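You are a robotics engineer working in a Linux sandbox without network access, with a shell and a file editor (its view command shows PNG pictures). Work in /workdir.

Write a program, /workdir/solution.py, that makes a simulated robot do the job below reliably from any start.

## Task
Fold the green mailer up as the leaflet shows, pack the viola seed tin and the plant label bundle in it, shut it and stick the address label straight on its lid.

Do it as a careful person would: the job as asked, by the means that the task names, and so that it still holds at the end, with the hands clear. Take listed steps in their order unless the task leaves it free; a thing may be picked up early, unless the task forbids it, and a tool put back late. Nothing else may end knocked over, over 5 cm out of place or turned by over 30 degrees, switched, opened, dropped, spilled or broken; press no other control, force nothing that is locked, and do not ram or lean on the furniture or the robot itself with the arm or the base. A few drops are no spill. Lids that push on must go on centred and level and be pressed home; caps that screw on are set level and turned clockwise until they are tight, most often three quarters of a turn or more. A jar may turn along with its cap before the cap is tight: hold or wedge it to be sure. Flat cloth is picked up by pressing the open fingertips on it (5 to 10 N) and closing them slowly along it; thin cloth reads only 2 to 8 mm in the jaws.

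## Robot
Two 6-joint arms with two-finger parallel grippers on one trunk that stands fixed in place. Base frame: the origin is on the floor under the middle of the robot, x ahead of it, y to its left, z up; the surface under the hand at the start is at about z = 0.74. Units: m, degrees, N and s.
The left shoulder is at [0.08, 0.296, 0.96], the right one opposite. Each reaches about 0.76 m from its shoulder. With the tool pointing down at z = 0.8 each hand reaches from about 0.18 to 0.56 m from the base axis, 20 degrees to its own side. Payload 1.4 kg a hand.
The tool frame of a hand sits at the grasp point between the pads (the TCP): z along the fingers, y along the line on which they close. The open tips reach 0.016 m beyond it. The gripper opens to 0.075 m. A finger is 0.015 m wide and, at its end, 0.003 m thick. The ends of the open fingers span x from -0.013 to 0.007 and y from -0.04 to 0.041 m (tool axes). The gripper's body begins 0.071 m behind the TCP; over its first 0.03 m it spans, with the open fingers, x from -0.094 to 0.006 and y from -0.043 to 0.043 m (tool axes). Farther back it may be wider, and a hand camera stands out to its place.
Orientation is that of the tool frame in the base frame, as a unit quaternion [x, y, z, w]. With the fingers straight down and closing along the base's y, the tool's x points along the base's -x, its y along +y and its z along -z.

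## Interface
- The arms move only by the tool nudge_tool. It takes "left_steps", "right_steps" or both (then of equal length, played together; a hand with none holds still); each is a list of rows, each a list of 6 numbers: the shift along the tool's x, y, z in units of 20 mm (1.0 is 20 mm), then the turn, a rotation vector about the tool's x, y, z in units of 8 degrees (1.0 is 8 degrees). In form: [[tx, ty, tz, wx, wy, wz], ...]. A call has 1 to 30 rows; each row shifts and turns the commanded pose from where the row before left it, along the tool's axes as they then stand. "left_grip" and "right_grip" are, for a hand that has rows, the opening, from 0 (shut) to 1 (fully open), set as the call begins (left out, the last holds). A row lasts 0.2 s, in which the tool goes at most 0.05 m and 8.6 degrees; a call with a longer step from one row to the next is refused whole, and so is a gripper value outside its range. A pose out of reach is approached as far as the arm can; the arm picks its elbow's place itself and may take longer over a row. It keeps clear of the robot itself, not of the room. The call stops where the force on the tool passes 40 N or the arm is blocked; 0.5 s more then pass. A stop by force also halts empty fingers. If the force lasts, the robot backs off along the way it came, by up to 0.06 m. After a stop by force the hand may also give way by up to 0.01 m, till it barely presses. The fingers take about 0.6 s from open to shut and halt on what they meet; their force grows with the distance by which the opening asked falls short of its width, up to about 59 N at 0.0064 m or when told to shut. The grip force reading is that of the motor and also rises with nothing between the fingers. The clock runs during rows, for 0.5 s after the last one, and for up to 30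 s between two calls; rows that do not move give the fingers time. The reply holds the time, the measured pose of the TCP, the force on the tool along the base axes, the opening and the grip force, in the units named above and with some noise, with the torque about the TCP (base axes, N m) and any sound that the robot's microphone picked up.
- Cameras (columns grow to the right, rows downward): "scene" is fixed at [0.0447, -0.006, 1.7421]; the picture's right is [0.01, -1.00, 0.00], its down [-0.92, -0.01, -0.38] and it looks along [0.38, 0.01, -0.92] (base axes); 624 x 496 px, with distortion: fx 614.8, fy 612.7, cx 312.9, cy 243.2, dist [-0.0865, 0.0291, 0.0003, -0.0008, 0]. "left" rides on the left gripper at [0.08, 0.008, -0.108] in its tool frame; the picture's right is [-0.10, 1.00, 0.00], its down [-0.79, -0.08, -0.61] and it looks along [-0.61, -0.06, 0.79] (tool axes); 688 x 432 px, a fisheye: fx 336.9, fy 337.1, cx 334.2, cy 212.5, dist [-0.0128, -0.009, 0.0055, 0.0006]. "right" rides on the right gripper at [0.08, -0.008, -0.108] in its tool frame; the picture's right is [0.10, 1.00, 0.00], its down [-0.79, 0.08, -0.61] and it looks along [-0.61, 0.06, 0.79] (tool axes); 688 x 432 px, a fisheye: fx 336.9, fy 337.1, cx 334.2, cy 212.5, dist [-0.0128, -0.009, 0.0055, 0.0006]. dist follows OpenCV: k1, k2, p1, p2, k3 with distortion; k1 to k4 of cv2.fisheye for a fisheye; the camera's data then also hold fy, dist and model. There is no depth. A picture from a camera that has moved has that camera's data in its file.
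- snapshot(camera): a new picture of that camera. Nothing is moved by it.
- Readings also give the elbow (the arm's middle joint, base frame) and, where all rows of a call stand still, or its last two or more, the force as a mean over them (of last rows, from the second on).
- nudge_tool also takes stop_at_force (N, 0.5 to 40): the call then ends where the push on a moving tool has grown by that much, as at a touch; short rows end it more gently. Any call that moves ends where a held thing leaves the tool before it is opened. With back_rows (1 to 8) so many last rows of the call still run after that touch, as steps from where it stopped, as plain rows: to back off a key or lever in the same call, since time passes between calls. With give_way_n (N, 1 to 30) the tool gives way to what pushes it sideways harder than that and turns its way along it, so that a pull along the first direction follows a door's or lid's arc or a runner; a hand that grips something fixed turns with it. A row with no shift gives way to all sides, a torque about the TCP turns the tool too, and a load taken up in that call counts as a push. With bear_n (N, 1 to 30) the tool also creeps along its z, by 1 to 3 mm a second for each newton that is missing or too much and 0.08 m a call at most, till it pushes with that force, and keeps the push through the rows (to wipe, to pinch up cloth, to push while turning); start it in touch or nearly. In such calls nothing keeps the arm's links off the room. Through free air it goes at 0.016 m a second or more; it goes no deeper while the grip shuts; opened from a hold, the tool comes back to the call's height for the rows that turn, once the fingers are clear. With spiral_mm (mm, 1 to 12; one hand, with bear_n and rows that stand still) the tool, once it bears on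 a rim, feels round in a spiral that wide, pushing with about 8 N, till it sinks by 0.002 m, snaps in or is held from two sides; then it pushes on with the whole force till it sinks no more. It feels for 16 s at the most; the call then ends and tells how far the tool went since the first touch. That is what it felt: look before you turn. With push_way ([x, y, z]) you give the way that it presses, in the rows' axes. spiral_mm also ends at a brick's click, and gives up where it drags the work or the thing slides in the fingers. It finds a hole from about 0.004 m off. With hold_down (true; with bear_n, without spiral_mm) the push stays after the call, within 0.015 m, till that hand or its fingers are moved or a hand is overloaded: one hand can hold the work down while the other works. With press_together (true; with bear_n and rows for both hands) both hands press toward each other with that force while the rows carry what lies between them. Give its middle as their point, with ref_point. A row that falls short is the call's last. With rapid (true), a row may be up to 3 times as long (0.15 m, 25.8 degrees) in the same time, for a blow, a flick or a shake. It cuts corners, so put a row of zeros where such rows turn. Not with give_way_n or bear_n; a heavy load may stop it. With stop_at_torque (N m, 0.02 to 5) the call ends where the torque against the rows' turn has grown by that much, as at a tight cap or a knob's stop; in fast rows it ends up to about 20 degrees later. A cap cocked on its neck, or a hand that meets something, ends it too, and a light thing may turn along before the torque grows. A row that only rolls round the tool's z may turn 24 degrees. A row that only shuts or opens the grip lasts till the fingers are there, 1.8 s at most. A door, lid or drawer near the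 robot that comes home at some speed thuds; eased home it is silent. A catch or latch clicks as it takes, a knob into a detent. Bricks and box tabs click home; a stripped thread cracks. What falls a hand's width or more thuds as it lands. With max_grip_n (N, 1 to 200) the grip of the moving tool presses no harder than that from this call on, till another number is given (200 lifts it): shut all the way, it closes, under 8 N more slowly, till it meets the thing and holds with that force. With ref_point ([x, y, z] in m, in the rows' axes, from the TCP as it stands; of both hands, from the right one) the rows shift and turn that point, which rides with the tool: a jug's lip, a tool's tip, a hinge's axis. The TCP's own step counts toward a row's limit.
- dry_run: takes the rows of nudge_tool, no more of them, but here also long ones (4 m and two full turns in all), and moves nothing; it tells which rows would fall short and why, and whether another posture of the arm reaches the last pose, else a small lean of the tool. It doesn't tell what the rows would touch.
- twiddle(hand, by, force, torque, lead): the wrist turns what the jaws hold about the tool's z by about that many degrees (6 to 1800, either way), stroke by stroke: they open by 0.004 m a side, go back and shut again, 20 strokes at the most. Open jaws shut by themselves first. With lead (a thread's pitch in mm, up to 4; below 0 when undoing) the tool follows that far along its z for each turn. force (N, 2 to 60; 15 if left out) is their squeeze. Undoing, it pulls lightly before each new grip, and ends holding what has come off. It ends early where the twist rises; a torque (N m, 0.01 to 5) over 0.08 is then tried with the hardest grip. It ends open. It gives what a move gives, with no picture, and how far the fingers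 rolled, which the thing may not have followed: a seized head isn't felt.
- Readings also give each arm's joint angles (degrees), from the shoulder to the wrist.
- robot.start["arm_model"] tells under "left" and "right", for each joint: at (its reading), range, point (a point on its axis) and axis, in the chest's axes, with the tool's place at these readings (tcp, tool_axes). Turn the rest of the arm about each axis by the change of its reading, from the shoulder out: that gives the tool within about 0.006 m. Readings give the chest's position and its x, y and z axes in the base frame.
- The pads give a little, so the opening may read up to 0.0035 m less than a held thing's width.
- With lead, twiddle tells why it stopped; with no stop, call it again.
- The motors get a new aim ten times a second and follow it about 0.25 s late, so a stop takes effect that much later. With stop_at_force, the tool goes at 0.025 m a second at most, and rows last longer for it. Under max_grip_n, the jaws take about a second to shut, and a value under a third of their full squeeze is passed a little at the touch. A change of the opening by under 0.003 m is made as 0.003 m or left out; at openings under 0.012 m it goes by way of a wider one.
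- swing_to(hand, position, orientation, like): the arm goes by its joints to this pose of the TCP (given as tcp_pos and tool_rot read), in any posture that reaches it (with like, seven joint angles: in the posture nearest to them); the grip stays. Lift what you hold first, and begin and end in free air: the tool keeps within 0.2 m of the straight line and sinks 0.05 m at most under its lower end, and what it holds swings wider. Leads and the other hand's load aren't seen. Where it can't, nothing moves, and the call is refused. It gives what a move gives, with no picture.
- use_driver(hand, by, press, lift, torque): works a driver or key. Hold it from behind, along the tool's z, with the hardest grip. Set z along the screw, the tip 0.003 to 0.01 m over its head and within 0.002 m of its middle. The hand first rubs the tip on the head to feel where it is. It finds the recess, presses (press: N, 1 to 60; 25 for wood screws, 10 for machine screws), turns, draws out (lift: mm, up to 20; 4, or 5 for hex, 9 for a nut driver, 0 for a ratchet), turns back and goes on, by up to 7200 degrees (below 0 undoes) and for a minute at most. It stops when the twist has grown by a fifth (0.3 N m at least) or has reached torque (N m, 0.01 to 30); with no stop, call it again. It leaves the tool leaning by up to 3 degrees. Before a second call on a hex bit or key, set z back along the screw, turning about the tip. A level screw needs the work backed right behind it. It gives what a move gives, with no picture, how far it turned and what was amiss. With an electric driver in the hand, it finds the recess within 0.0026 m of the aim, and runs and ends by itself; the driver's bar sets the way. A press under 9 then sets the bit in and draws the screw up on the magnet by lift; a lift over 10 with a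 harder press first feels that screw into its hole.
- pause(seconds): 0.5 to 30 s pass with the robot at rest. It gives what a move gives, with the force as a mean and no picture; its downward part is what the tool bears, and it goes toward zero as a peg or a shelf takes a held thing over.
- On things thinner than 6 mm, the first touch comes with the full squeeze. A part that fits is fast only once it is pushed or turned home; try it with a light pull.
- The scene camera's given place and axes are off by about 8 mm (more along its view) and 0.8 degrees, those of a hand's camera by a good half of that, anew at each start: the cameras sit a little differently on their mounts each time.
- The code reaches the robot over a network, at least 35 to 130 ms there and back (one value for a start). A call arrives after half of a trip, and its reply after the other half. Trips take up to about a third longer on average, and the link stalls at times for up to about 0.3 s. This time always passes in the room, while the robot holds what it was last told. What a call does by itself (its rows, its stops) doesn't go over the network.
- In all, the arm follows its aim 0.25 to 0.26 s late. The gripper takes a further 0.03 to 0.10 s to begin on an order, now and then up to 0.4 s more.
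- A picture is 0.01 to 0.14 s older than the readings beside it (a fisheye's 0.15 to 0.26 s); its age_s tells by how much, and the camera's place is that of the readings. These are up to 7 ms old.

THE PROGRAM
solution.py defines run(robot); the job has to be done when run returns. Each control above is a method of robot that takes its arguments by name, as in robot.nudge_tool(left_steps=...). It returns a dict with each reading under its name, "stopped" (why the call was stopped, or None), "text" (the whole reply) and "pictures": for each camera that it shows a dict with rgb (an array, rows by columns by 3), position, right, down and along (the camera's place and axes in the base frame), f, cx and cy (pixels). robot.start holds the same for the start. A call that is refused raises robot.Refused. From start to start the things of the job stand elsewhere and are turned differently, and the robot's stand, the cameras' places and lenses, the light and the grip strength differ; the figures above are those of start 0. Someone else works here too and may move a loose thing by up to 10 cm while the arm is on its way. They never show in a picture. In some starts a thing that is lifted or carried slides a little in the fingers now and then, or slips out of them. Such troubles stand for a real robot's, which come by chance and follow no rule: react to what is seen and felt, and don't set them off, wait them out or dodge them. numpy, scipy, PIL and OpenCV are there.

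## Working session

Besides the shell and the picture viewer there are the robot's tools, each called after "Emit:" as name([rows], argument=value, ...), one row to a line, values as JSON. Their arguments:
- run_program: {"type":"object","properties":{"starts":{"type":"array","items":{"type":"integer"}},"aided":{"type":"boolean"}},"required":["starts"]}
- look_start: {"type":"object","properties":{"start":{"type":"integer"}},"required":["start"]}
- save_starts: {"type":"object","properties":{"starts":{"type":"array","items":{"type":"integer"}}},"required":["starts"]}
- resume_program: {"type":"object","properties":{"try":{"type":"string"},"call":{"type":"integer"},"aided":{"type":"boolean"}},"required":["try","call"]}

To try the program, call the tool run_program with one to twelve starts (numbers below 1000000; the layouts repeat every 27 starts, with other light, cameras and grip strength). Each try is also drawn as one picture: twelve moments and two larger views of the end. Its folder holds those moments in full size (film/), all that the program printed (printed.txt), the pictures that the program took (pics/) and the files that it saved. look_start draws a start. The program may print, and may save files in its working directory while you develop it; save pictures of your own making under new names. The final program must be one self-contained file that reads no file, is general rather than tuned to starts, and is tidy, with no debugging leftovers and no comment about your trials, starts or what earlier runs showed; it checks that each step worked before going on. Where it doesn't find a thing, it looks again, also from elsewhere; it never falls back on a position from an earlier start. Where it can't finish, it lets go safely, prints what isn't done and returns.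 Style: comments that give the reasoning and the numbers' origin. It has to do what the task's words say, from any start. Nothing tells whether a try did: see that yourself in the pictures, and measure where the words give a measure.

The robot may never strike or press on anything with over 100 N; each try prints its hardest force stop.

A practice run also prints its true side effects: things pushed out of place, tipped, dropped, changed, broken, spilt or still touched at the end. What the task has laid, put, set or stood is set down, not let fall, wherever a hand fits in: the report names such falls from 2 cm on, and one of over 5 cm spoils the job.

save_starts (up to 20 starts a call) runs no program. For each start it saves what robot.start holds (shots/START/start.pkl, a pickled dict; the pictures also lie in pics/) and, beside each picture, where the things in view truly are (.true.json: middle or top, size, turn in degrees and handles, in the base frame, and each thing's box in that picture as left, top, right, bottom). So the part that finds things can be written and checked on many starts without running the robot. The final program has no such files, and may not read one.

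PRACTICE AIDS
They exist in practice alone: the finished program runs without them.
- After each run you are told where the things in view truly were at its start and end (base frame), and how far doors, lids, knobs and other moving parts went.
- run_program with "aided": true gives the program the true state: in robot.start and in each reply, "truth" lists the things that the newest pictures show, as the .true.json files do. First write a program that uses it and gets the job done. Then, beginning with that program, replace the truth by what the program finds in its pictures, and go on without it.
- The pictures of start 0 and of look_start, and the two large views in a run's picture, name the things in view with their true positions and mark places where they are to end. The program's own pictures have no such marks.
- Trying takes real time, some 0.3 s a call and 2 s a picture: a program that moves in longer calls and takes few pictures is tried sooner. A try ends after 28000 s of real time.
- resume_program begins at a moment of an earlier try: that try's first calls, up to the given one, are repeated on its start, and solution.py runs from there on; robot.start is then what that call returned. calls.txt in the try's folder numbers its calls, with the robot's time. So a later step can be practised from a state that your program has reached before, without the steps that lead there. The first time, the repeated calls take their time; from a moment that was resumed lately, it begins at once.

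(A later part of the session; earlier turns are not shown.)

```bash
cd /workdir && cat src/4_rig.py src/5_watch.py
```

```text
# ---------------------------------------------------------------------------- moving and looking

AT_REST = 6  # still rows before a hand's picture: far out, the arm swings for a second after a quick move


class Rig:
    """The two arms and three cameras, and what is known of the mailer."""

    def __init__(self, robot):
        self.robot = robot
        self.left, self.right = self.arms = Arm('left', robot.start), Arm('right', robot.start)
        self.scene_error = np.zeros(6)
        self.table_colours = {}
        self.mailer = Mailer((0, 0, 0))
        self.sounds = ''

    def call(self, control, **arguments):
        try:
            reply = getattr(self.robot, control)(**arguments)
        except self.robot.Refused as refusal:
            raise Trouble(f'{control} was refused: {refusal}') from refusal
        if 'left_tcp_pos' in reply:
            for arm in self.arms:
                arm.read(reply)
            self.sounds += ' '.join(re.findall('heard: (.*)', reply['text'])) + ' '
        return reply

    def other(self, arm):
        return self.right if arm is self.left else self.left

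    def settle(self, arm):
        """Rows are relative, so the robot's command has to be known: this sets it to where the hand is."""
        arm.resync()
        self.call('swing_to', hand=arm.name, position=(arm.sent[0] / 1000).tolist(),
                  orientation=Rotation.from_matrix(arm.sent[1]).as_quat().tolist())

    def move(self, paths, frame=None, tip=TIP, stride=20, gap=None, squeeze=200, still=0):
        """Play a path for one arm or for both, in the mailer's frame unless another is given."""
        plans = {arm: arm.plan(steps or [To()], frame or self.mailer.frame, tip, stride) for arm, steps in paths.items()}
        length = max(map(len, plans.values())) + still
        queue = [{arm: plan[min(i, len(plan) - 1)] for arm, plan in plans.items()} for i in range(length)]
        options = {} if gap is None else {arm.name + '_grip': gap / OPEN for arm in paths}
        # Lifting the limit on the squeeze while opening jerks what is held, so it is only set to close.
        if gap is not None and all(gap <= max(arm.gap, 0) for arm in paths):
            options['max_grip_n'] = squeeze
        stops = 0
        while queue:
            rows, sources, poses = self.rows_for(queue)
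            reply = self.call('nudge_tool', **options, **{arm.name + '_steps': rows[arm] for arm in rows})
            if reply['stopped']:
                stops += 1
                row = self.after_stop(reply['stopped'], stops)
                # A stop takes the push out of both hands, so both are sent their commands again.
                queue = [{**{arm: arm.sent for arm in self.arms}, **entry} for entry in queue[sources[min(row, len(sources)) - 1]:]]
                for arm in self.arms:
                    arm.sent = arm.reading
            else:
                queue, options = queue[sources[self.rows_done(reply['text'], poses) - 1] + 1:], {}

    def after_stop(self, reason, stops):
        """The row to go on from, if the stop was harmless: card that only shifted in the jaws, a single
        jolt to the hand that holds the mailer, or a hand that counts as blocked by what it is meant to push."""
        where = re.search(r'row (\d+) \((left|right) hand\): the (held|force|arm)', reason)
        if where:
            arm = getattr(self, where.group(2))
            harmless = {'held': arm.gap > 0.8 and stops < 5, 'force': arm.push[2] < -10 and stops < 2,
                        'arm': arm.push.any() and stops < 2}
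            if harmless[where.group(3)]:
                return int(where.group(1))
        for arm in self.arms:
            arm.resync()
        raise Trouble('a move ' + reason.split(';')[0])

    def rows_done(self, text, poses):
        """A row that falls short ends the call, and the command stays where that row got to. With
        the soft joints' long way to a push, a little short only means a little less force."""
        shortfalls = re.findall(r'(left|right) hand out of reach.*?row (\d+).*?short by ([\d.]+) m', text)
        done = min([int(row) for _, row, _ in shortfalls] + [len(commands) - 1 for commands in poses.values()])
        for arm, commands in poses.items():
            short = sum(1000 * float(metres) for name, _, metres in shortfalls if name == arm.name)
            (tcp0, tool0), (tcp1, tool1) = commands[done - 1:done + 1]
            share = max(0, 1 - short / (norm(tcp1 - tcp0) + 1e-9))
            arm.sent = tcp0 + share * (tcp1 - tcp0), tool0 @ rotation(share * rotvec_of(tool0.T @ tool1))
        if any(float(metres) > 0.025 for _, _, metres in shortfalls):
            raise Trouble('a move fell short')
        return done

    @staticmethod
    def rows_for(queue):
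        """As much of the queue as fits in one call: the rows, the entry that each comes from, and
        the commanded poses before and after each."""
        rows, sources, poses = {arm: [] for arm in queue[0]}, [], {arm: [arm.sent] for arm in queue[0]}
        for i, entry in enumerate(queue):
            changes = {arm: (tcp - arm.sent[0], rotvec_of(arm.sent[1].T @ tool)) for arm, (tcp, tool) in entry.items()}
            # A row may go 50 mm and 8.6 degrees, and a call may have 30 rows.
            count = 1 + int(max(max(norm(shift) / 49, np.degrees(norm(turn)) / 8.5) for shift, turn in changes.values()))
            if len(sources) + count > 30:
                break
            for arm, (shift, turn) in changes.items():
                for _ in range(count):
                    tcp, tool = poses[arm][-1]
                    rows[arm].append((np.r_[shift @ tool / 20, np.degrees(turn) / 8] / count).tolist())
                    poses[arm].append((tcp + shift / count, tool @ rotation(turn / count)))
                arm.sent = entry[arm]
            sources += [i] * count
        return rows, sources, poses

    def go(self, arm, *steps, **options):
        self.move({arm: steps}, **options)

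    def check(self, ok, complaint):
        if not ok:
            raise Trouble(complaint)

    def pinch(self, arm, squeeze, *steps, between=(1, 6.5), frame=None):
        """Shut the jaws, which takes a second under a limit. One layer of card reads 2 to 3.5 mm."""
        self.go(arm, *steps, frame=frame, gap=0, squeeze=squeeze, still=2 if steps else 5)
        if arm.gap > between[1]:  # from wide open it takes longer
            self.wait(1)
        self.mark('pinched')
        self.check(between[0] < arm.gap < between[1], f'the {arm.name} jaws shut on {arm.gap:.1f} mm')

    def hold_still(self, arm, seconds):
        """Give the crease in these jaws time to set."""
        self.mark('top')
        self.check(arm.gap > 1, f'the card slipped from the {arm.name} jaws')
        self.wait(seconds)

    def wait(self, seconds):
        if self.call('pause', seconds=seconds)['stopped']:
            for arm in self.arms:
                arm.resync()
            raise Trouble('a hand was stopped while it waited')

    def mark(self, tag):
        pass

    def at(self, arm, tip=TIP, frame=None):
        """Where the fingertips are, in the arm's own mirrored frame."""
        return arm.local(arm.true_pose(arm.q), frame or self.mailer.frame, tip)[0]

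    def aimed_at(self, arm, tip=TIP, frame=None):
        return arm.local(arm.aim, frame or self.mailer.frame, tip)[0]

    def picture(self, camera, shot=None):
        picture = Picture(shot or self.call('snapshot', camera=camera)['pictures'][camera], self.table_colours.get(camera))
        picture.arm = {arm.name: arm for arm in self.arms}.get(camera)
        self.place_camera(picture)
        return picture

    def camera_of(self, picture, errors):
        if picture.arm:
            return picture.arm.true_camera(picture.arm.joints_of(picture), errors)
        return picture.told[0] + errors[:3], rotation(errors[3:]) @ picture.told[1]

    def place_camera(self, picture):
        picture.eye, picture.axes = self.camera_of(picture, picture.arm.errors if picture.arm else self.scene_error)

    # ------------------------------------------------------------------------ calibration

    def park(self, *arms):
        """Out to the side and above everything on the table."""
        self.move({arm: [To(vec(260, 340, 190), leaning(5, 0))] for arm in arms}, frame=flat_frame(0, 0, 0), stride=45)

    def find_blank(self):
        """From the scene camera, and once more with the arms out of its way if that is unclear."""
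        for attempt in range(3):
            try:
                picture = self.picture('scene')
                poses = grid(np.arange(180, 580, 14), np.arange(-320, 321, 14), np.arange(-55, 56, 5))
                mailer, score = search_pose(Mailer((0, 0, 0)), [picture], poses)
                if score > 0.45:
                    self.mailer = fit_mailer(mailer, [picture], (20, 20, 8), {}, (0.1, 0.01), (20, 12, 8, 5, 3), True).mailer
                    return picture
            except Trouble:
                pass
            self.move({arm: [To(vec(260 - 60 * attempt, 380 + 50 * attempt, 200), leaning(5, 10))] for arm in self.arms},
                      frame=flat_frame(0, 0, 0), stride=45)
        raise Trouble('the flat mailer was not found')

    def camera_slopes(self, arm, q):
        """How the hand camera's place depends on the calibration's unknowns, each scaled by its spread."""
        eye, axes = arm.true_camera(q)
        moved = [arm.true_camera(q, arm.errors + 0.01 * change) for change in np.diag(Arm.DOUBT)]
        return 100 * np.array([np.r_[e - eye, 250 * rotvec_of(a @ axes.T)] for e, a in moved]).T

    def calibration_postures(self, arm, lens, count=11):
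        """Postures that see much of the blank's outline and together tell most about the arm."""
        rng, (origin, axes) = np.random.default_rng(0), self.mailer.frame
        corners = self.mailer.edges[:, :, 0].reshape(-1, 3)
        corners = corners[norm(corners - origin) > 120]
        candidates = []
        for _ in range(3000):
            tool = leaning(rng.uniform(-10, 45), rng.uniform(-50, 20), rng.uniform(-120, 120))
            tool = axes @ arm.mirror @ tool @ arm.mirror
            q = arm.joints_for(origin + axes @ arm.mirror @ rng.uniform((-60, -30, 110), (130, 130, 170)), tool)
            if tool[2, 2] > -0.6 or leeway(q).min() < 11.5:
                continue
            lens.eye, lens.axes = arm.true_camera(q)
            pixels = lens.pixels(corners)
            # The hand fills the picture's lower part, and the chest plate reaches out to x = 110.
            seen = (abs(pixels[:, 0] - lens.middle[0]) < 290) & (pixels[:, 1] > 20) & (pixels[:, 1] < 300)
            if seen.mean() > 0.6 and min(lens.eye[0], arm.true_pose(q)[0][0] - 130 * tool[0, 2]) > 215 and len(candidates) < 120:
                candidates.append((q, self.camera_slopes(arm, q)))
        chosen, known = [], np.eye(18)
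        while candidates and len(chosen) < count:
            q, slopes = candidates.pop(np.argmax([np.linalg.slogdet(known + s.T @ s)[1] for _, s in candidates]))
            known += slopes.T @ slopes
            chosen.append(q)
        route = [arm.q]
        while chosen:
            route.append(chosen.pop(np.argmin([abs(q - route[-1]).max() for q in chosen])))
        return route[1:]

    def sight(self, picture, doubt):
        """The camera's place in the blank's frame as this picture tells it, and its weights; or None."""
        self.place_camera(picture)
        reaches = [r for r in (40, 30, 20, 14, 10, 7, 5, 3, 2, 2) if r <= 8 * doubt]
        fit = fit_mailer(self.mailer, [picture], (1e-3,) * 3, {}, (4 * doubt, doubt), reaches, True)
        eye, axes = picture.eye + fit.cameras[0, :3], rotation(np.radians(fit.cameras[0, 3:])) @ picture.axes
        match = match_edges(self.mailer, picture, eye, axes)
        fits = (abs(match.gap) < 2 * edge_noise(match, picture))[match.firm]
        if fits.sum() < 120 or fits.mean() < 0.7:
            return None
        # A hand rests about 0.6 mm and 0.15 degrees off any calibration.
        spread = np.linalg.inv(fit.weight[3:, 3:]) + np.diag(np.repeat([0.6, 0.15], 3) ** 2) * (picture.arm is not None)
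        origin, turn = self.mailer.frame
        return picture, (eye - origin) @ turn, turn.T @ axes, np.linalg.cholesky(np.linalg.inv(spread)).T

    def adjust(self, sights):
        """The errors of both arms and of the scene camera, and the blank's pose, that fit all sights."""
        doubt = np.r_[Arm.DOUBT, Arm.DOUBT, np.repeat([10, 0.012], 3), 100, 100, 20]
        slots = {self.left: slice(0, 18), self.right: slice(18, 36), None: slice(36, 42)}
        centre = np.r_[np.zeros(42), self.mailer.pose]
        unknowns = np.r_[self.left.errors, self.right.errors, self.scene_error, self.mailer.pose]

        def miss(sight, values):
            picture, eye, axes, weights = sight
            origin, turn = flat_frame(*values[42:])
            expected = self.camera_of(picture, values[slots[picture.arm]])
            return weights @ np.r_[expected[0] - origin - turn @ eye, np.degrees(rotvec_of(expected[1] @ (turn @ axes).T))]

        for round_ in range(3):
            weight, pull = np.eye(45), (unknowns - centre) / doubt
            for sight in sights:
                now, slope = miss(sight, unknowns), np.zeros((6, 45))
                for k in np.r_[slots[sight[0].arm], 42:45]:
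                    slope[:, k] = 1000 * (miss(sight, unknowns + np.eye(45)[k] * doubt / 1000) - now)
                trust = 1 / (1 + now @ now / 30) if round_ else 1
                weight += trust * slope.T @ slope
                pull += trust * slope.T @ now
            unknowns -= doubt * np.linalg.solve(weight, pull)
        self.left.errors, self.right.errors, self.scene_error = (unknowns[s] for s in slots.values())
        self.mailer = Mailer(unknowns[42:])
        return np.array([norm(miss(sight, unknowns)) for sight in sights])

    def calibrate(self):
        """The hands are some degrees and so a centimetre or two from where they read. The flat
        blank is a target of known shape: each hand looks at it from many postures."""
        for arm in self.arms:
            self.settle(arm)
        for _ in range(3):
            pictures = [self.find_blank()]
            self.table_colours['scene'] = pictures[0].table_colour
            self.park(*self.arms)
            pictures.append(self.picture('scene'))
            sights = list(filter(None, [self.sight(p, 5) for p in pictures]))
            for arm in self.arms:
                lens = Picture(self.robot.start['pictures'][arm.name], np.ones(3))
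                for i, q in enumerate(self.calibration_postures(arm, lens)):
                    # By the joints' readings, so that the path does not change as the calibration grows.
                    arm.aim = arm.true_pose(arm.aim_q)
                    tcp, tool = arm.true_pose(q)
                    self.go(arm, To(arm.mirror @ tcp, arm.mirror @ tool @ arm.mirror), frame=flat_frame(0, 0, 0, 0),
                            tip=0 * TIP, stride=45, gap=OPEN, still=AT_REST)
                    pictures.append(self.picture(arm.name))
                    sights += filter(None, [self.sight(pictures[-1], 5)])
                    if i in (0, 3):
                        self.adjust(sights)
                    if i % 4 == 1:  # the arm now hides another part of the table
                        pictures.append(self.picture('scene'))
                self.table_colours[arm.name] = np.median([p.table_colour for p in pictures if p.arm is arm], 0)
                arm.aim = arm.true_pose(arm.aim_q)
                self.park(arm)
                pictures.append(self.picture('scene'))
                self.adjust(sights)
            sights = list(filter(None, [self.sight(p, 1) for p in pictures]))
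            misses = self.adjust(sights)
            for arm in self.arms:
                arm.aim = arm.true_pose(arm.aim_q)
            for picture in pictures:
                self.place_camera(picture)
            # Sights that disagree mean that the blank was moved meanwhile.
            agreeing = [sight[0].arm for sight, miss in zip(sights, misses) if miss < 7]
            if min(map(agreeing.count, self.arms)) >= 8 and agreeing.count(None) >= 3:
                return pictures
        raise Trouble('the arms could not be calibrated on the blank')


# ---------------------------------------------------------------------------- following the mailer

def misfit(mailer, pictures, reach):
    """Counts the edge points farther than about reach from the model, and the model's points on background."""
    total, dots = 0.0, mailer.dots()
    for picture in pictures:
        match = match_edges(mailer, picture, picture.eye, picture.axes)
        squares = (match.gap / np.where(match.firm, reach, 0.6 * reach)) ** 2
        total += np.where(match.firm, 1, 0.4) @ (squares / (1 + squares)) + 2 * picture.lookup(picture.background, dots).sum()
    return total


def explained(mailer, pictures):
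    """The share of the outline in all pictures that the model accounts for."""
    matches = [match_edges(mailer, picture, picture.eye, picture.axes) for picture in pictures]
    hits = np.concatenate([(abs(m.gap) < 3 + m.depth / 250)[m.firm] for m in matches])
    return hits.sum() / max(len(hits), 60)


def refit(before, pictures, expected, locked, unsure=False):
    """Creases just worked on may be anywhere from where they were to beyond where they are
    expected, and after a mishap any crease may be anywhere. They are scanned through that span,
    and then everything is polished together."""
    if unsure:
        expected = {**before.angles, **expected}
    if before.angles['back'] > 45:  # the upright lid sways at any touch, and its end is far out
        expected = {'lid': before.angles['lid'], **expected}
    doubts = {crease: 20 if crease in expected else 4 for crease in CREASES if crease not in locked}
    spans = {crease: (0, 90) if unsure else sorted((before.angles[crease], expected[crease]))
             for crease in doubts if crease in expected}

    def cost(mailer, reach):
        return misfit(mailer, pictures, reach) + sum(abs(mailer.angles[c] - expected[c]) for c in spans) / 10

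    def scan(mailer, reach):
        for crease, (low, high) in spans.items():
            tries = [mailer.with_angles(**{crease: angle}) for angle in np.arange(low - 15, high + 25, 6)]
            mailer = min([mailer] + tries, key=lambda m: cost(m, reach))
        return mailer

    def polish(mailer, reaches):
        mailer = fit_mailer(mailer, pictures, (20, 20, 10), doubts, (0.8, 0.2), reaches).mailer
        # Seen edge-on, a wall could lean inward by any amount, but it never rests beyond upright.
        return mailer.with_angles(**{wall: min(mailer.angles[wall], 92) for wall in ('front', 'back')})

    starts = [before.with_angles(**expected), before][:1 + (len(spans) > 1)]
    rough = [polish(scan(start, 7), (16, 10, 7)) for start in starts]
    return polish(scan(min(rough, key=lambda m: cost(m, 4)), 3.5), (7, 5, 3, 2))


class Watcher(Rig):
    """Keeps the mailer's pose and crease angles up to date."""

    def __init__(self, robot):
        super().__init__(robot)
        self.locked = set()  # creases that can no longer move, or no longer be seen
        self.expected = {}  # creases worked on since the last look, and where they should be now

    def angles(self, arm):
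        """The crease angles, with this arm's side under the left side's names."""
        return {name: self.mailer.angles[arm.own(name)] for name in CREASES if not name.endswith('_r')}

    def lock(self, arm, **angles):
        angles = {arm.own(name): angle for name, angle in angles.items()}
        self.mailer = self.mailer.with_angles(**angles)
        self.locked = self.locked | set(angles)

    def expect(self, arm, **angles):
        self.expected = {**self.expected, **{arm.own(name): angle for name, angle in angles.items()}}

    def look(self, *more, unsure=False):
        """Refit the mailer to new pictures. An arm that pushes bends unread, so its camera is left out."""
        cameras = ['scene'] + [arm.name for arm in self.arms if not arm.push.any()]
        self.pictures = [*map(self.picture, cameras), *more]
        self.mailer, self.expected = self.track(self.pictures, self.expected, unsure), {}

    def confirm(self, arm, *more, **least):
        """Look, and make sure that these creases are folded at least so far."""
        self.look(*more)
        for name, angle in least.items():
            self.check(self.angles(arm)[name] >= angle, f'the crease {arm.own(name)} is at {self.angles(arm)[name]:.0f} degrees')

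    def track(self, pictures, expected, unsure):
        mailer = refit(self.mailer, pictures, expected, self.locked, unsure)
        if explained(mailer, pictures) < 0.7:  # it may have been moved: up to 10 cm, and turned
            poses = self.mailer.pose + grid(*[np.arange(-132, 133, 12)] * 2, np.arange(-36, 37, 6))
            moved = Mailer(search_pose(self.mailer.with_angles(**expected), pictures, poses)[0].pose, self.mailer.angles)
            mailer = min(mailer, refit(moved, pictures, expected, self.locked), key=lambda m: misfit(m, pictures, 4))
        return mailer
```

```bash
cd /workdir && diff old/src_2055/7_fold.py src/7_fold.py; diff old/src_2055/A_job.py src/A_job.py; cat fs.sh rs.sh final.py; for s in 458 465 467 468 471 474; do echo == $s; grep -nE "press20|click|TROUBLE|While|Giving" runs/152_start$s/log.txt | cut -c1-200 | head -12; done
```

```text
445c445,446
<         """Tabs that have caught but not clicked go home under a push on the wall's inner top edge."""
---
>         """The tabs click with the inner wall still 1 mm high. A push on its top edge takes it the rest
>         of the way. The fingers point a little outward, or their flat ends would rest on the outer wall."""
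447c448
<         self.go(arm, To(top + vec(-15, 30, 50), leaning(20, -5, -90)), To(top + 12 * Z), gap=0)
---
>         self.go(arm, To(top + vec(-15, 30, 50), leaning(20, 7, -90)), To(top + 12 * Z), gap=0)
455a457
>         """The clicks may go unheard. Then a look tells, for only its tabs keep the wall from springing open."""
461,468c463,468
<         if not standing():
<             self.roll_side(arm)
<         if self.sounds.count('click') < 2:
<             self.confirm(arm, *self.side_views(arm))
<             self.check(standing(), f'the {arm.name} wall sprang open again')
<             self.press_side(arm)
<             self.check('click' in self.sounds, f'the tabs of the {arm.name} wall did not click')
<         self.lock(arm, outer=90, top=82, inner=98, front_ear=90, back_ear=90)
---
>         for stage in [self.press_side] if standing() else [self.roll_side, self.press_side]:
>             stage(arm)
>             if self.sounds.count('click') < 2:
>                 self.confirm(arm, *self.side_views(arm))
>                 self.check(standing(), f'the {arm.name} wall sprang open again')
>         self.lock(arm, outer=90, top=90, inner=90, front_ear=90, back_ear=90)
70,72d69
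<     def press_side(self, arm):
<         pass
< 
97c94
<             balls = balls[thinned(balls, 16)]
---
>             pressing, balls = balls[balls[:, 2] < TABLE_Z + 12, :3], balls[thinned(balls, 16)]
104c101
<             pressing = balls[balls[:, 2] < TABLE_Z + 12, :3]
---
>             # A finger that presses beyond the table's edge would tip the blank up.
# fs.sh [options]: set up solution.py for full dev runs
cat > /workdir/solution.py <<F
import sys;sys.path.insert(0,'/workdir')
from harness import *
def run(robot): full(robot,${1:-troubles=2})
F
# rs.sh run step until [troubles]: set up solution.py for a resume and print the call number
cat > /workdir/solution.py <<F
import sys;sys.path.insert(0,'/workdir')
from harness import *
def run(robot): full(robot,('$1','s$2'),until=$3,troubles=${4:-2})
F
grep -h "^== s$2 " /workdir/runs/$1*/log.txt
"main.py without the development hooks -> solution.py"
import re,os,sys
os.system('sh /workdir/mk.sh')
s=open('/workdir/main.py').read()
s=re.sub(r'^ *self\.(mark|planned)\(.*\n','',s,flags=re.M)
for old,new in(("    def mark(self, tag):\n        pass\n\n",""),("    def planned(self, *_):\n        pass\n\n",""),("    def report(self, text):\n        print(text)\n\n",""),
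  ("        self.lacks = np.maximum(lacks, 0)\n        return (self.lacks ** 2).sum(0)\n","        return (np.maximum(lacks, 0) ** 2).sum(0)\n")):
    assert s.count(old)==1,old;s=s.replace(old,new)
s=s.replace('self.report(','print(')
compile(s,'solution.py','exec')
open('/workdir/solution.py','w').write(s)
import ast,collections
names=collections.Counter(re.findall(r'[A-Za-z_]\w*',s))
t=ast.parse(s)
defs=[n.name for n in ast.walk(t) if isinstance(n,(ast.FunctionDef,ast.ClassDef))]+[x.id for n in t.body if isinstance(n,ast.Assign) for x in ast.walk(n.targets[0]) if isinstance(x,ast.Name)]+[a.asname or a.name for n in t.body if isinstance(n,(ast.Import,ast.ImportFrom)) for a in n.names]
print(len(s.split('\n')),'lines; unused:',[d for d in defs if names[d]<2],'long:',[i+1 for i,l in enumerate(s.split('\n')) if len(l)>135])
== 458
72:  ! 306 heard: click, click
75:316   press20 lwt=95 liw=86 | d [ 1. -5.] -1 L[-10  86  57][-2 -1 -6]g0.0 R[  1 129   7][ 2 -1  4]g40.8
96:  ! 381 heard: click, click
103:390 TROUBLE While trying to fold the other side wall: a move fell short.
105:391 TROUBLE While backing off: a move fell short.
108:393 TROUBLE While backing off: a move fell short.
117:401 TROUBLE While backing off: a move fell short.
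125:408 TROUBLE While backing off: a move fell short.
== 465
67:  ! 297 heard: click, click
70:307   press20 riw=86 rwt=94 | d [-0.  0.] 0 L[  1 132   9][3 1 6]g40.8 R[-12  88  56][-4  1 -7]g0.0
84:  ! 355 heard: click, click
94:367 TROUBLE While trying to fold the other side wall: a move fell short.
96:368 TROUBLE While backing off: a move fell short.
105:376 TROUBLE While backing off: a move fell short.
113:383 TROUBLE While backing off: a move fell short.
132:413 TROUBLE While trying to fold the other side wall: a move fell short.
== 467
73:  ! 317 heard: click, click
76:327   press20 liw=86 lwt=95 | d [-1. -2.] 0 L[-14  88  58][-6  1 -5]g0.0 R[ -1 133   7][0 3 4]g41.3
96:  ! 393 heard: click, click
108:402 TROUBLE While trying to fold the other side wall: a move fell short.
111:403 TROUBLE While backing off: a move fell short.
124:434 TROUBLE While trying to fold the other side wall: a move fell short.
126:435 TROUBLE While backing off: a move fell short.
128:436 TROUBLE While backing off: a move fell short.
== 468
71:  ! 308 heard: click, click
74:318   press20 riw=86 rwt=95 | d [0. 3.] 0 L[ -2 131   7][2 1 4]g40.8 R[-13  88  58][-5  0 -5]g0.0
95:  ! 386 heard: click, click
104:395 TROUBLE While trying to fold the other side wall: a move fell short.
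106:396 TROUBLE While backing off: a move fell short.
111:398 TROUBLE While backing off: a move fell short.
113:399 TROUBLE While backing off: a move fell short.
115:400 TROUBLE While backing off: a move fell short.
== 471
77:  ! 330 heard: click, click
80:340   press20 riw=86 rwt=95 | d [-1.  1.] 0 L[ -4 132   8][-2  3  5]g40.8 R[-12  89  58][-4  2 -5]g0.0
89:367 TROUBLE While trying to fold the other side wall: a move stopped in row 13 (left hand): the force on the tool passed its limit at 40 N (the readings are from after the stop).
99:  ! 415 heard: click, click
104:424 TROUBLE While trying to fold the other side wall: a move fell short.
106:425 TROUBLE While backing off: a move fell short.
108:426 TROUBLE While backing off: a move fell short.
110:427 TROUBLE While backing off: a move fell short.
== 474
78:  ! 337 heard: click, click
81:347   press20 rwt=95 riw=86 | d [0. 2.] 1 L[ -1 131   8][2 2 5]g40.5 R[-10  89  55][-2  1 -8]g0.0
102:  ! 417 heard: click, click
117:429 TROUBLE While trying to fold the other side wall: a move fell short.
120:430 TROUBLE While backing off: a move fell short.
123:432 TROUBLE While backing off: a move fell short.
131:439 TROUBLE While backing off: a move fell short.
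143:447 TROUBLE While backing off: a move fell short.
```

```bash
cd /workdir && sed -n 95,223p src/3_arm.py; sed -n 96,130p runs/152_start458/log.txt | cut -c1-330
```

```text
    def read(self, reply):
        self.reading = (1000 * np.array(reply[self.name + '_tcp_pos']),
                        Rotation.from_quat(reply[self.name + '_tool_rot']).as_matrix())
        self.q = posture(self.reading[0] - self.base, self.reading[1])
        self.gap, self.squeeze = 1000 * reply[self.name + '_finger_gap'], reply[self.name + '_grip_force']

    def resync(self, sent=None):
        """Aim at where the hand is. After a stop the robot's command is that pose too."""
        self.sent, self.aim_q, self.aim = sent or self.reading, self.q, self.true_pose(self.q)
        self.push, self.heading = np.zeros(3), np.zeros(6)

    def told_pose(self, q):
        tcp, tool = linkage(q)[:2]
        return self.base + tcp, tool

    def true_pose(self, q, errors=None):
        errors = self.errors if errors is None else errors
        tcp, tool = linkage(q + errors[:6])[:2]
        tilt = rotation(errors[9:12])
        return self.base + errors[6:9] + tilt @ tcp, tilt @ tool

    def true_camera(self, q, errors=None):
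        errors = self.errors if errors is None else errors
        tcp, tool = self.true_pose(q, errors)
        return tcp + tool @ (self.mount[0] + errors[12:15]), tool @ rotation(errors[15:]) @ self.mount[1]

    def motor(self, tcp, tool):
        """The middle of the motor that stands out from the wrist, away from the shoulder."""
        centre = tcp - tool @ WRIST_TO_TCP
        return centre + 70 * unit(np.cross(tool[..., 2], np.cross(Z, centre - self.base)))

    def balls(self, q):
        """The hand's balls in the room, then those of the wrist's motor and of the forearm."""
        tcp, tool = self.true_pose(q)
        forearm = self.base + np.linspace(*linkage(q + self.errors[:6])[2][2:4], 4)
        return (np.vstack([tcp + HAND_BALLS[:, :3] @ tool.T, self.motor(tcp, tool), forearm]),
                np.r_[HAND_BALLS[:, 3], MOTOR_RADIUS, np.full(4, 36)])

    def chest_room(self, guards):
        """From the guard balls to the trunk's beam and to this arm's own column on it."""
        def corner(out, up):
            return np.hypot(np.maximum(out, 0), np.maximum(up, 0)) + np.minimum(np.maximum(out, up), 0)

        beam = corner(guards[..., 0] - 152, guards[..., 2] - 846)
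        column = corner(norm(guards[..., :2] - self.base[:2]) - 42, guards[..., 2] - 988)
        return (np.minimum(beam, column) - GUARD_BALLS[:, 3]).min(-1)

    def joints_at(self, step, frame, tip=TIP):
        """The joints for a step of a path, whether or not they are within their range."""
        end, tool, _ = self.goal(step, frame, self.mirror @ tip)
        return self.joints_for(end - tool @ self.mirror @ tip, tool)

    def joints_of(self, picture):
        """The joints' readings at a picture, which follow from its camera's told place."""
        tool = picture.told[1] @ self.mount[1].T
        return posture(picture.told[0] - tool @ self.mount[0] - self.base, tool)

    def joints_for(self, tcp, tool):
        tilt = rotation(self.errors[9:12])
        return posture((tcp - self.base - self.errors[6:9]) @ tilt, tilt.T @ tool) - self.errors[:6]

    def deflection(self, q, push, tip):
        """How far beyond q the soft joints must be asked to go for that push. A hand that trails
        its command by some 150 mm counts as blocked, so far out the push is cut short."""
        tcp, tool, points, axes = linkage(q + self.errors[:6])
        levers = np.cross(axes, tcp + tool @ tip - points)
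        change = levers @ push / JOINT_STIFFNESS
        return change * 125 / max(125, norm(change @ levers))

    def solve(self, point, tool, tip, push):
        """Joints that put the tip on the point. At their ends and at the trunk the tool's attitude gives way."""
        def crowding(q):
            return max(0, 8 - self.chest_room(chest_guards(*self.told_pose(q + self.deflection(q, push, tip)))))

        def misses(q):
            tcp, turned = self.true_pose(q)
            return np.r_[tcp + turned @ tip - point, 10 * rotvec_of(turned @ tool.T), crowding(q) / 3]

        q = self.joints_for(point - tool @ tip, tool)
        # A roll that is beyond both of its ends stays at the nearer one.
        q[5] -= 2 * np.pi * round((q[5] - self.aim_q[5] / 2) / (2 * np.pi))
        if leeway(q).min() > 0 and not crowding(q):
            return q
        best = least_squares(misses, np.clip(q, JOINT_LOW + 0.01, JOINT_HIGH - 0.01), bounds=(JOINT_LOW, JOINT_HIGH),
                             ftol=1e-4)
        if norm(best.fun[:3]) > 5:
            raise Trouble(f'the {self.name} hand cannot reach that far')
        return best.x

    def command(self, q, push, tip):
        """The pose to ask for so that the joints come to rest at q and exert that push."""
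        self.heading = np.clip(self.heading + (q - self.aim_q) / np.radians(0.15), -1, 1)
        self.aim_q = q
        tcp, tool, points, _ = linkage(q)
        levers = norm(np.array([points[2], points[3], tcp - tool @ vec(44, 0, 100)])[:, :2] - points[1, :2]).sum()
        lag = JOINT_LAG + np.eye(6)[1] * SHOULDER_LAG * levers
        return self.told_pose(np.clip(q - JOINT_SAG + lag * self.heading + self.deflection(q, push, tip),
                                      JOINT_LOW - 0.015, JOINT_HIGH + 0.015))

    def goal(self, step, frame, tip):
        """The tip's place, the tool's axes and the push at the end of a step, in the base frame."""
        origin, axes = frame[0], frame[1] @ self.mirror
        return (self.aim[0] + self.aim[1] @ tip if step.point is None else origin + axes @ step.point,
                self.aim[1] if step.turn is None else axes @ step.turn @ self.mirror,
                self.push if step.push is None else axes @ (step.push * np.ones(3)))

    def plan(self, steps, frame, tip, stride):
        """One command a row. The tip goes straight; the attitude goes the way of the joints."""
        tip, commands = self.mirror @ tip, []
        for step in steps:
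            start, q0, push0 = self.aim[0] + self.aim[1] @ tip, self.aim_q, self.push
            end, tool, push = self.goal(step, frame, tip)
            q1 = self.solve(end, tool, tip, push)
            rows = step.rows or int(np.ceil(max(norm(end - start) / stride, np.degrees(abs(q1 - q0).max()) / 8,
                                                norm(rotvec_of(tool @ self.aim[1].T)) / np.radians(6.5),
                                                norm(push - push0) / 5, 1) - 1e-6))
            for t in np.arange(1, rows + 1) / rows:
                force = push0 + t * (push - push0)
                q = q1 if t == 1 else self.solve(start + t * (end - start), self.true_pose(q0 + t * (q1 - q0))[1], tip, force)
                commands.append(self.command(q, force, tip))
            self.aim, self.push = (end - tool @ tip, tool), push
        return commands

    def local(self, pose, frame, tip):
        axes = frame[1] @ self.mirror
        return (pose[0] + pose[1] @ self.mirror @ tip - frame[0]) @ axes, axes.T @ pose[1] @ self.mirror


  ! 381 heard: click, click
382   10 riw=100 rwt=81 | d [ 1. -4.] 1 L[-18  86  25][-1 -3 -5]g8.8 R[ 3 90 25][ 3  0 11]g9.2
  ! 386 the right forearm leant on something, up to 6 N
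  ! 387 right hand out of reach, approached as far as the arm can: row 1 (row 1: the arm would meet the other arm; short by 0.006 m and 0.
  ! 388 right hand out of reach, approached as far as the arm can: row 1 (row 1: the arm would meet the other arm; short by 0.01 m and 0.0
  ! 389 right hand out of reach, approached as far as the arm can: row 1 (row 1: the arm would meet the other arm; short by 0.013 m and 0.
  ! 390 right hand out of reach, approached as far as the arm can: row 1 (row 1: the arm would meet the other arm; short by 0.03 m and 3.0
390 TROUBLE While trying to fold the other side wall: a move fell short.
  ! 391 left hand out of reach, approached as far as the arm can: row 1 (row 1: the arm would meet the other arm; short by 0.027 m and 5.0
391 TROUBLE While backing off: a move fell short.
  ! 392 left hand out of reach, approached as far as the arm can: row 1 (row 1: the arm would meet the other arm; short by 0.003 m and 1.0
  ! 393 left hand out of reach, approached as far as the arm can: row 1 (row 1: the arm would meet the other arm; short by 0.03 m and 6.0 
393 TROUBLE While backing off: a move fell short.
  ! 394 left hand out of reach, approached as far as the arm can: row 1 (row 1: the arm would meet the other arm; short by 0.02 m and 4.0 
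  ! 395 left hand out of reach, approached as far as the arm can: row 1 (row 1: the arm would meet the other arm; short by 0.017 m and 3.0
  ! 396 left hand out of reach, approached as far as the arm can: row 1 (row 1: the arm would meet the other arm; short by 0.016 m and 3.0
  ! 397 left hand out of reach, approached as far as the arm can: row 1 (row 1: the arm would meet the other arm; short by 0.016 m and 3.0
  ! 398 left hand out of reach, approached as far as the arm can: row 1 (row 1: the arm would meet the other arm; short by 0.016 m and 3.0
  ! 399 left hand out of reach, approached as far as the arm can: row 1 (row 1: the arm would meet the other arm; short by 0.017 m and 3.0
  ! 400 left hand out of reach, approached as far as the arm can: row 1 (row 1: the arm would meet the other arm; short by 0.019 m and 3.0
  ! 401 left hand out of reach, approached as far as the arm can: row 1 (row 1: the arm would meet the other arm; short by 0.028 m and 3.0
401 TROUBLE While backing off: a move fell short.
  ! 402 left hand out of reach, approached as far as the arm can: row 1 (row 1: the arm would meet the other arm; short by 0.015 m and 3.0
  ! 403 left hand out of reach, approached as far as the arm can: row 1 (row 1: the arm would meet the other arm; short by 0.015 m and 3.0
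  ! 404 left hand out of reach, approached as far as the arm can: row 1 (row 1: the arm would meet the other arm; short by 0.016 m and 3.0
  ! 405 left hand out of reach, approached as far as the arm can: row 1 (row 1: the arm would meet the other arm; short by 0.015 m and 3.0
  ! 406 right hand out of reach, approached as far as the arm can: row 3 (row 3: the arm would meet the other arm; short by 0.011 m and 1.
  ! 407 right hand out of reach, approached as far as the arm can: row 1 (row 1: the arm would meet the other arm; short by 0.022 m and 1.
  ! 408 right hand out of reach, approached as far as the arm can: row 1 (row 1: the arm would meet the other arm; short by 0.033 m and 1.
408 TROUBLE While backing off: a move fell short.
```

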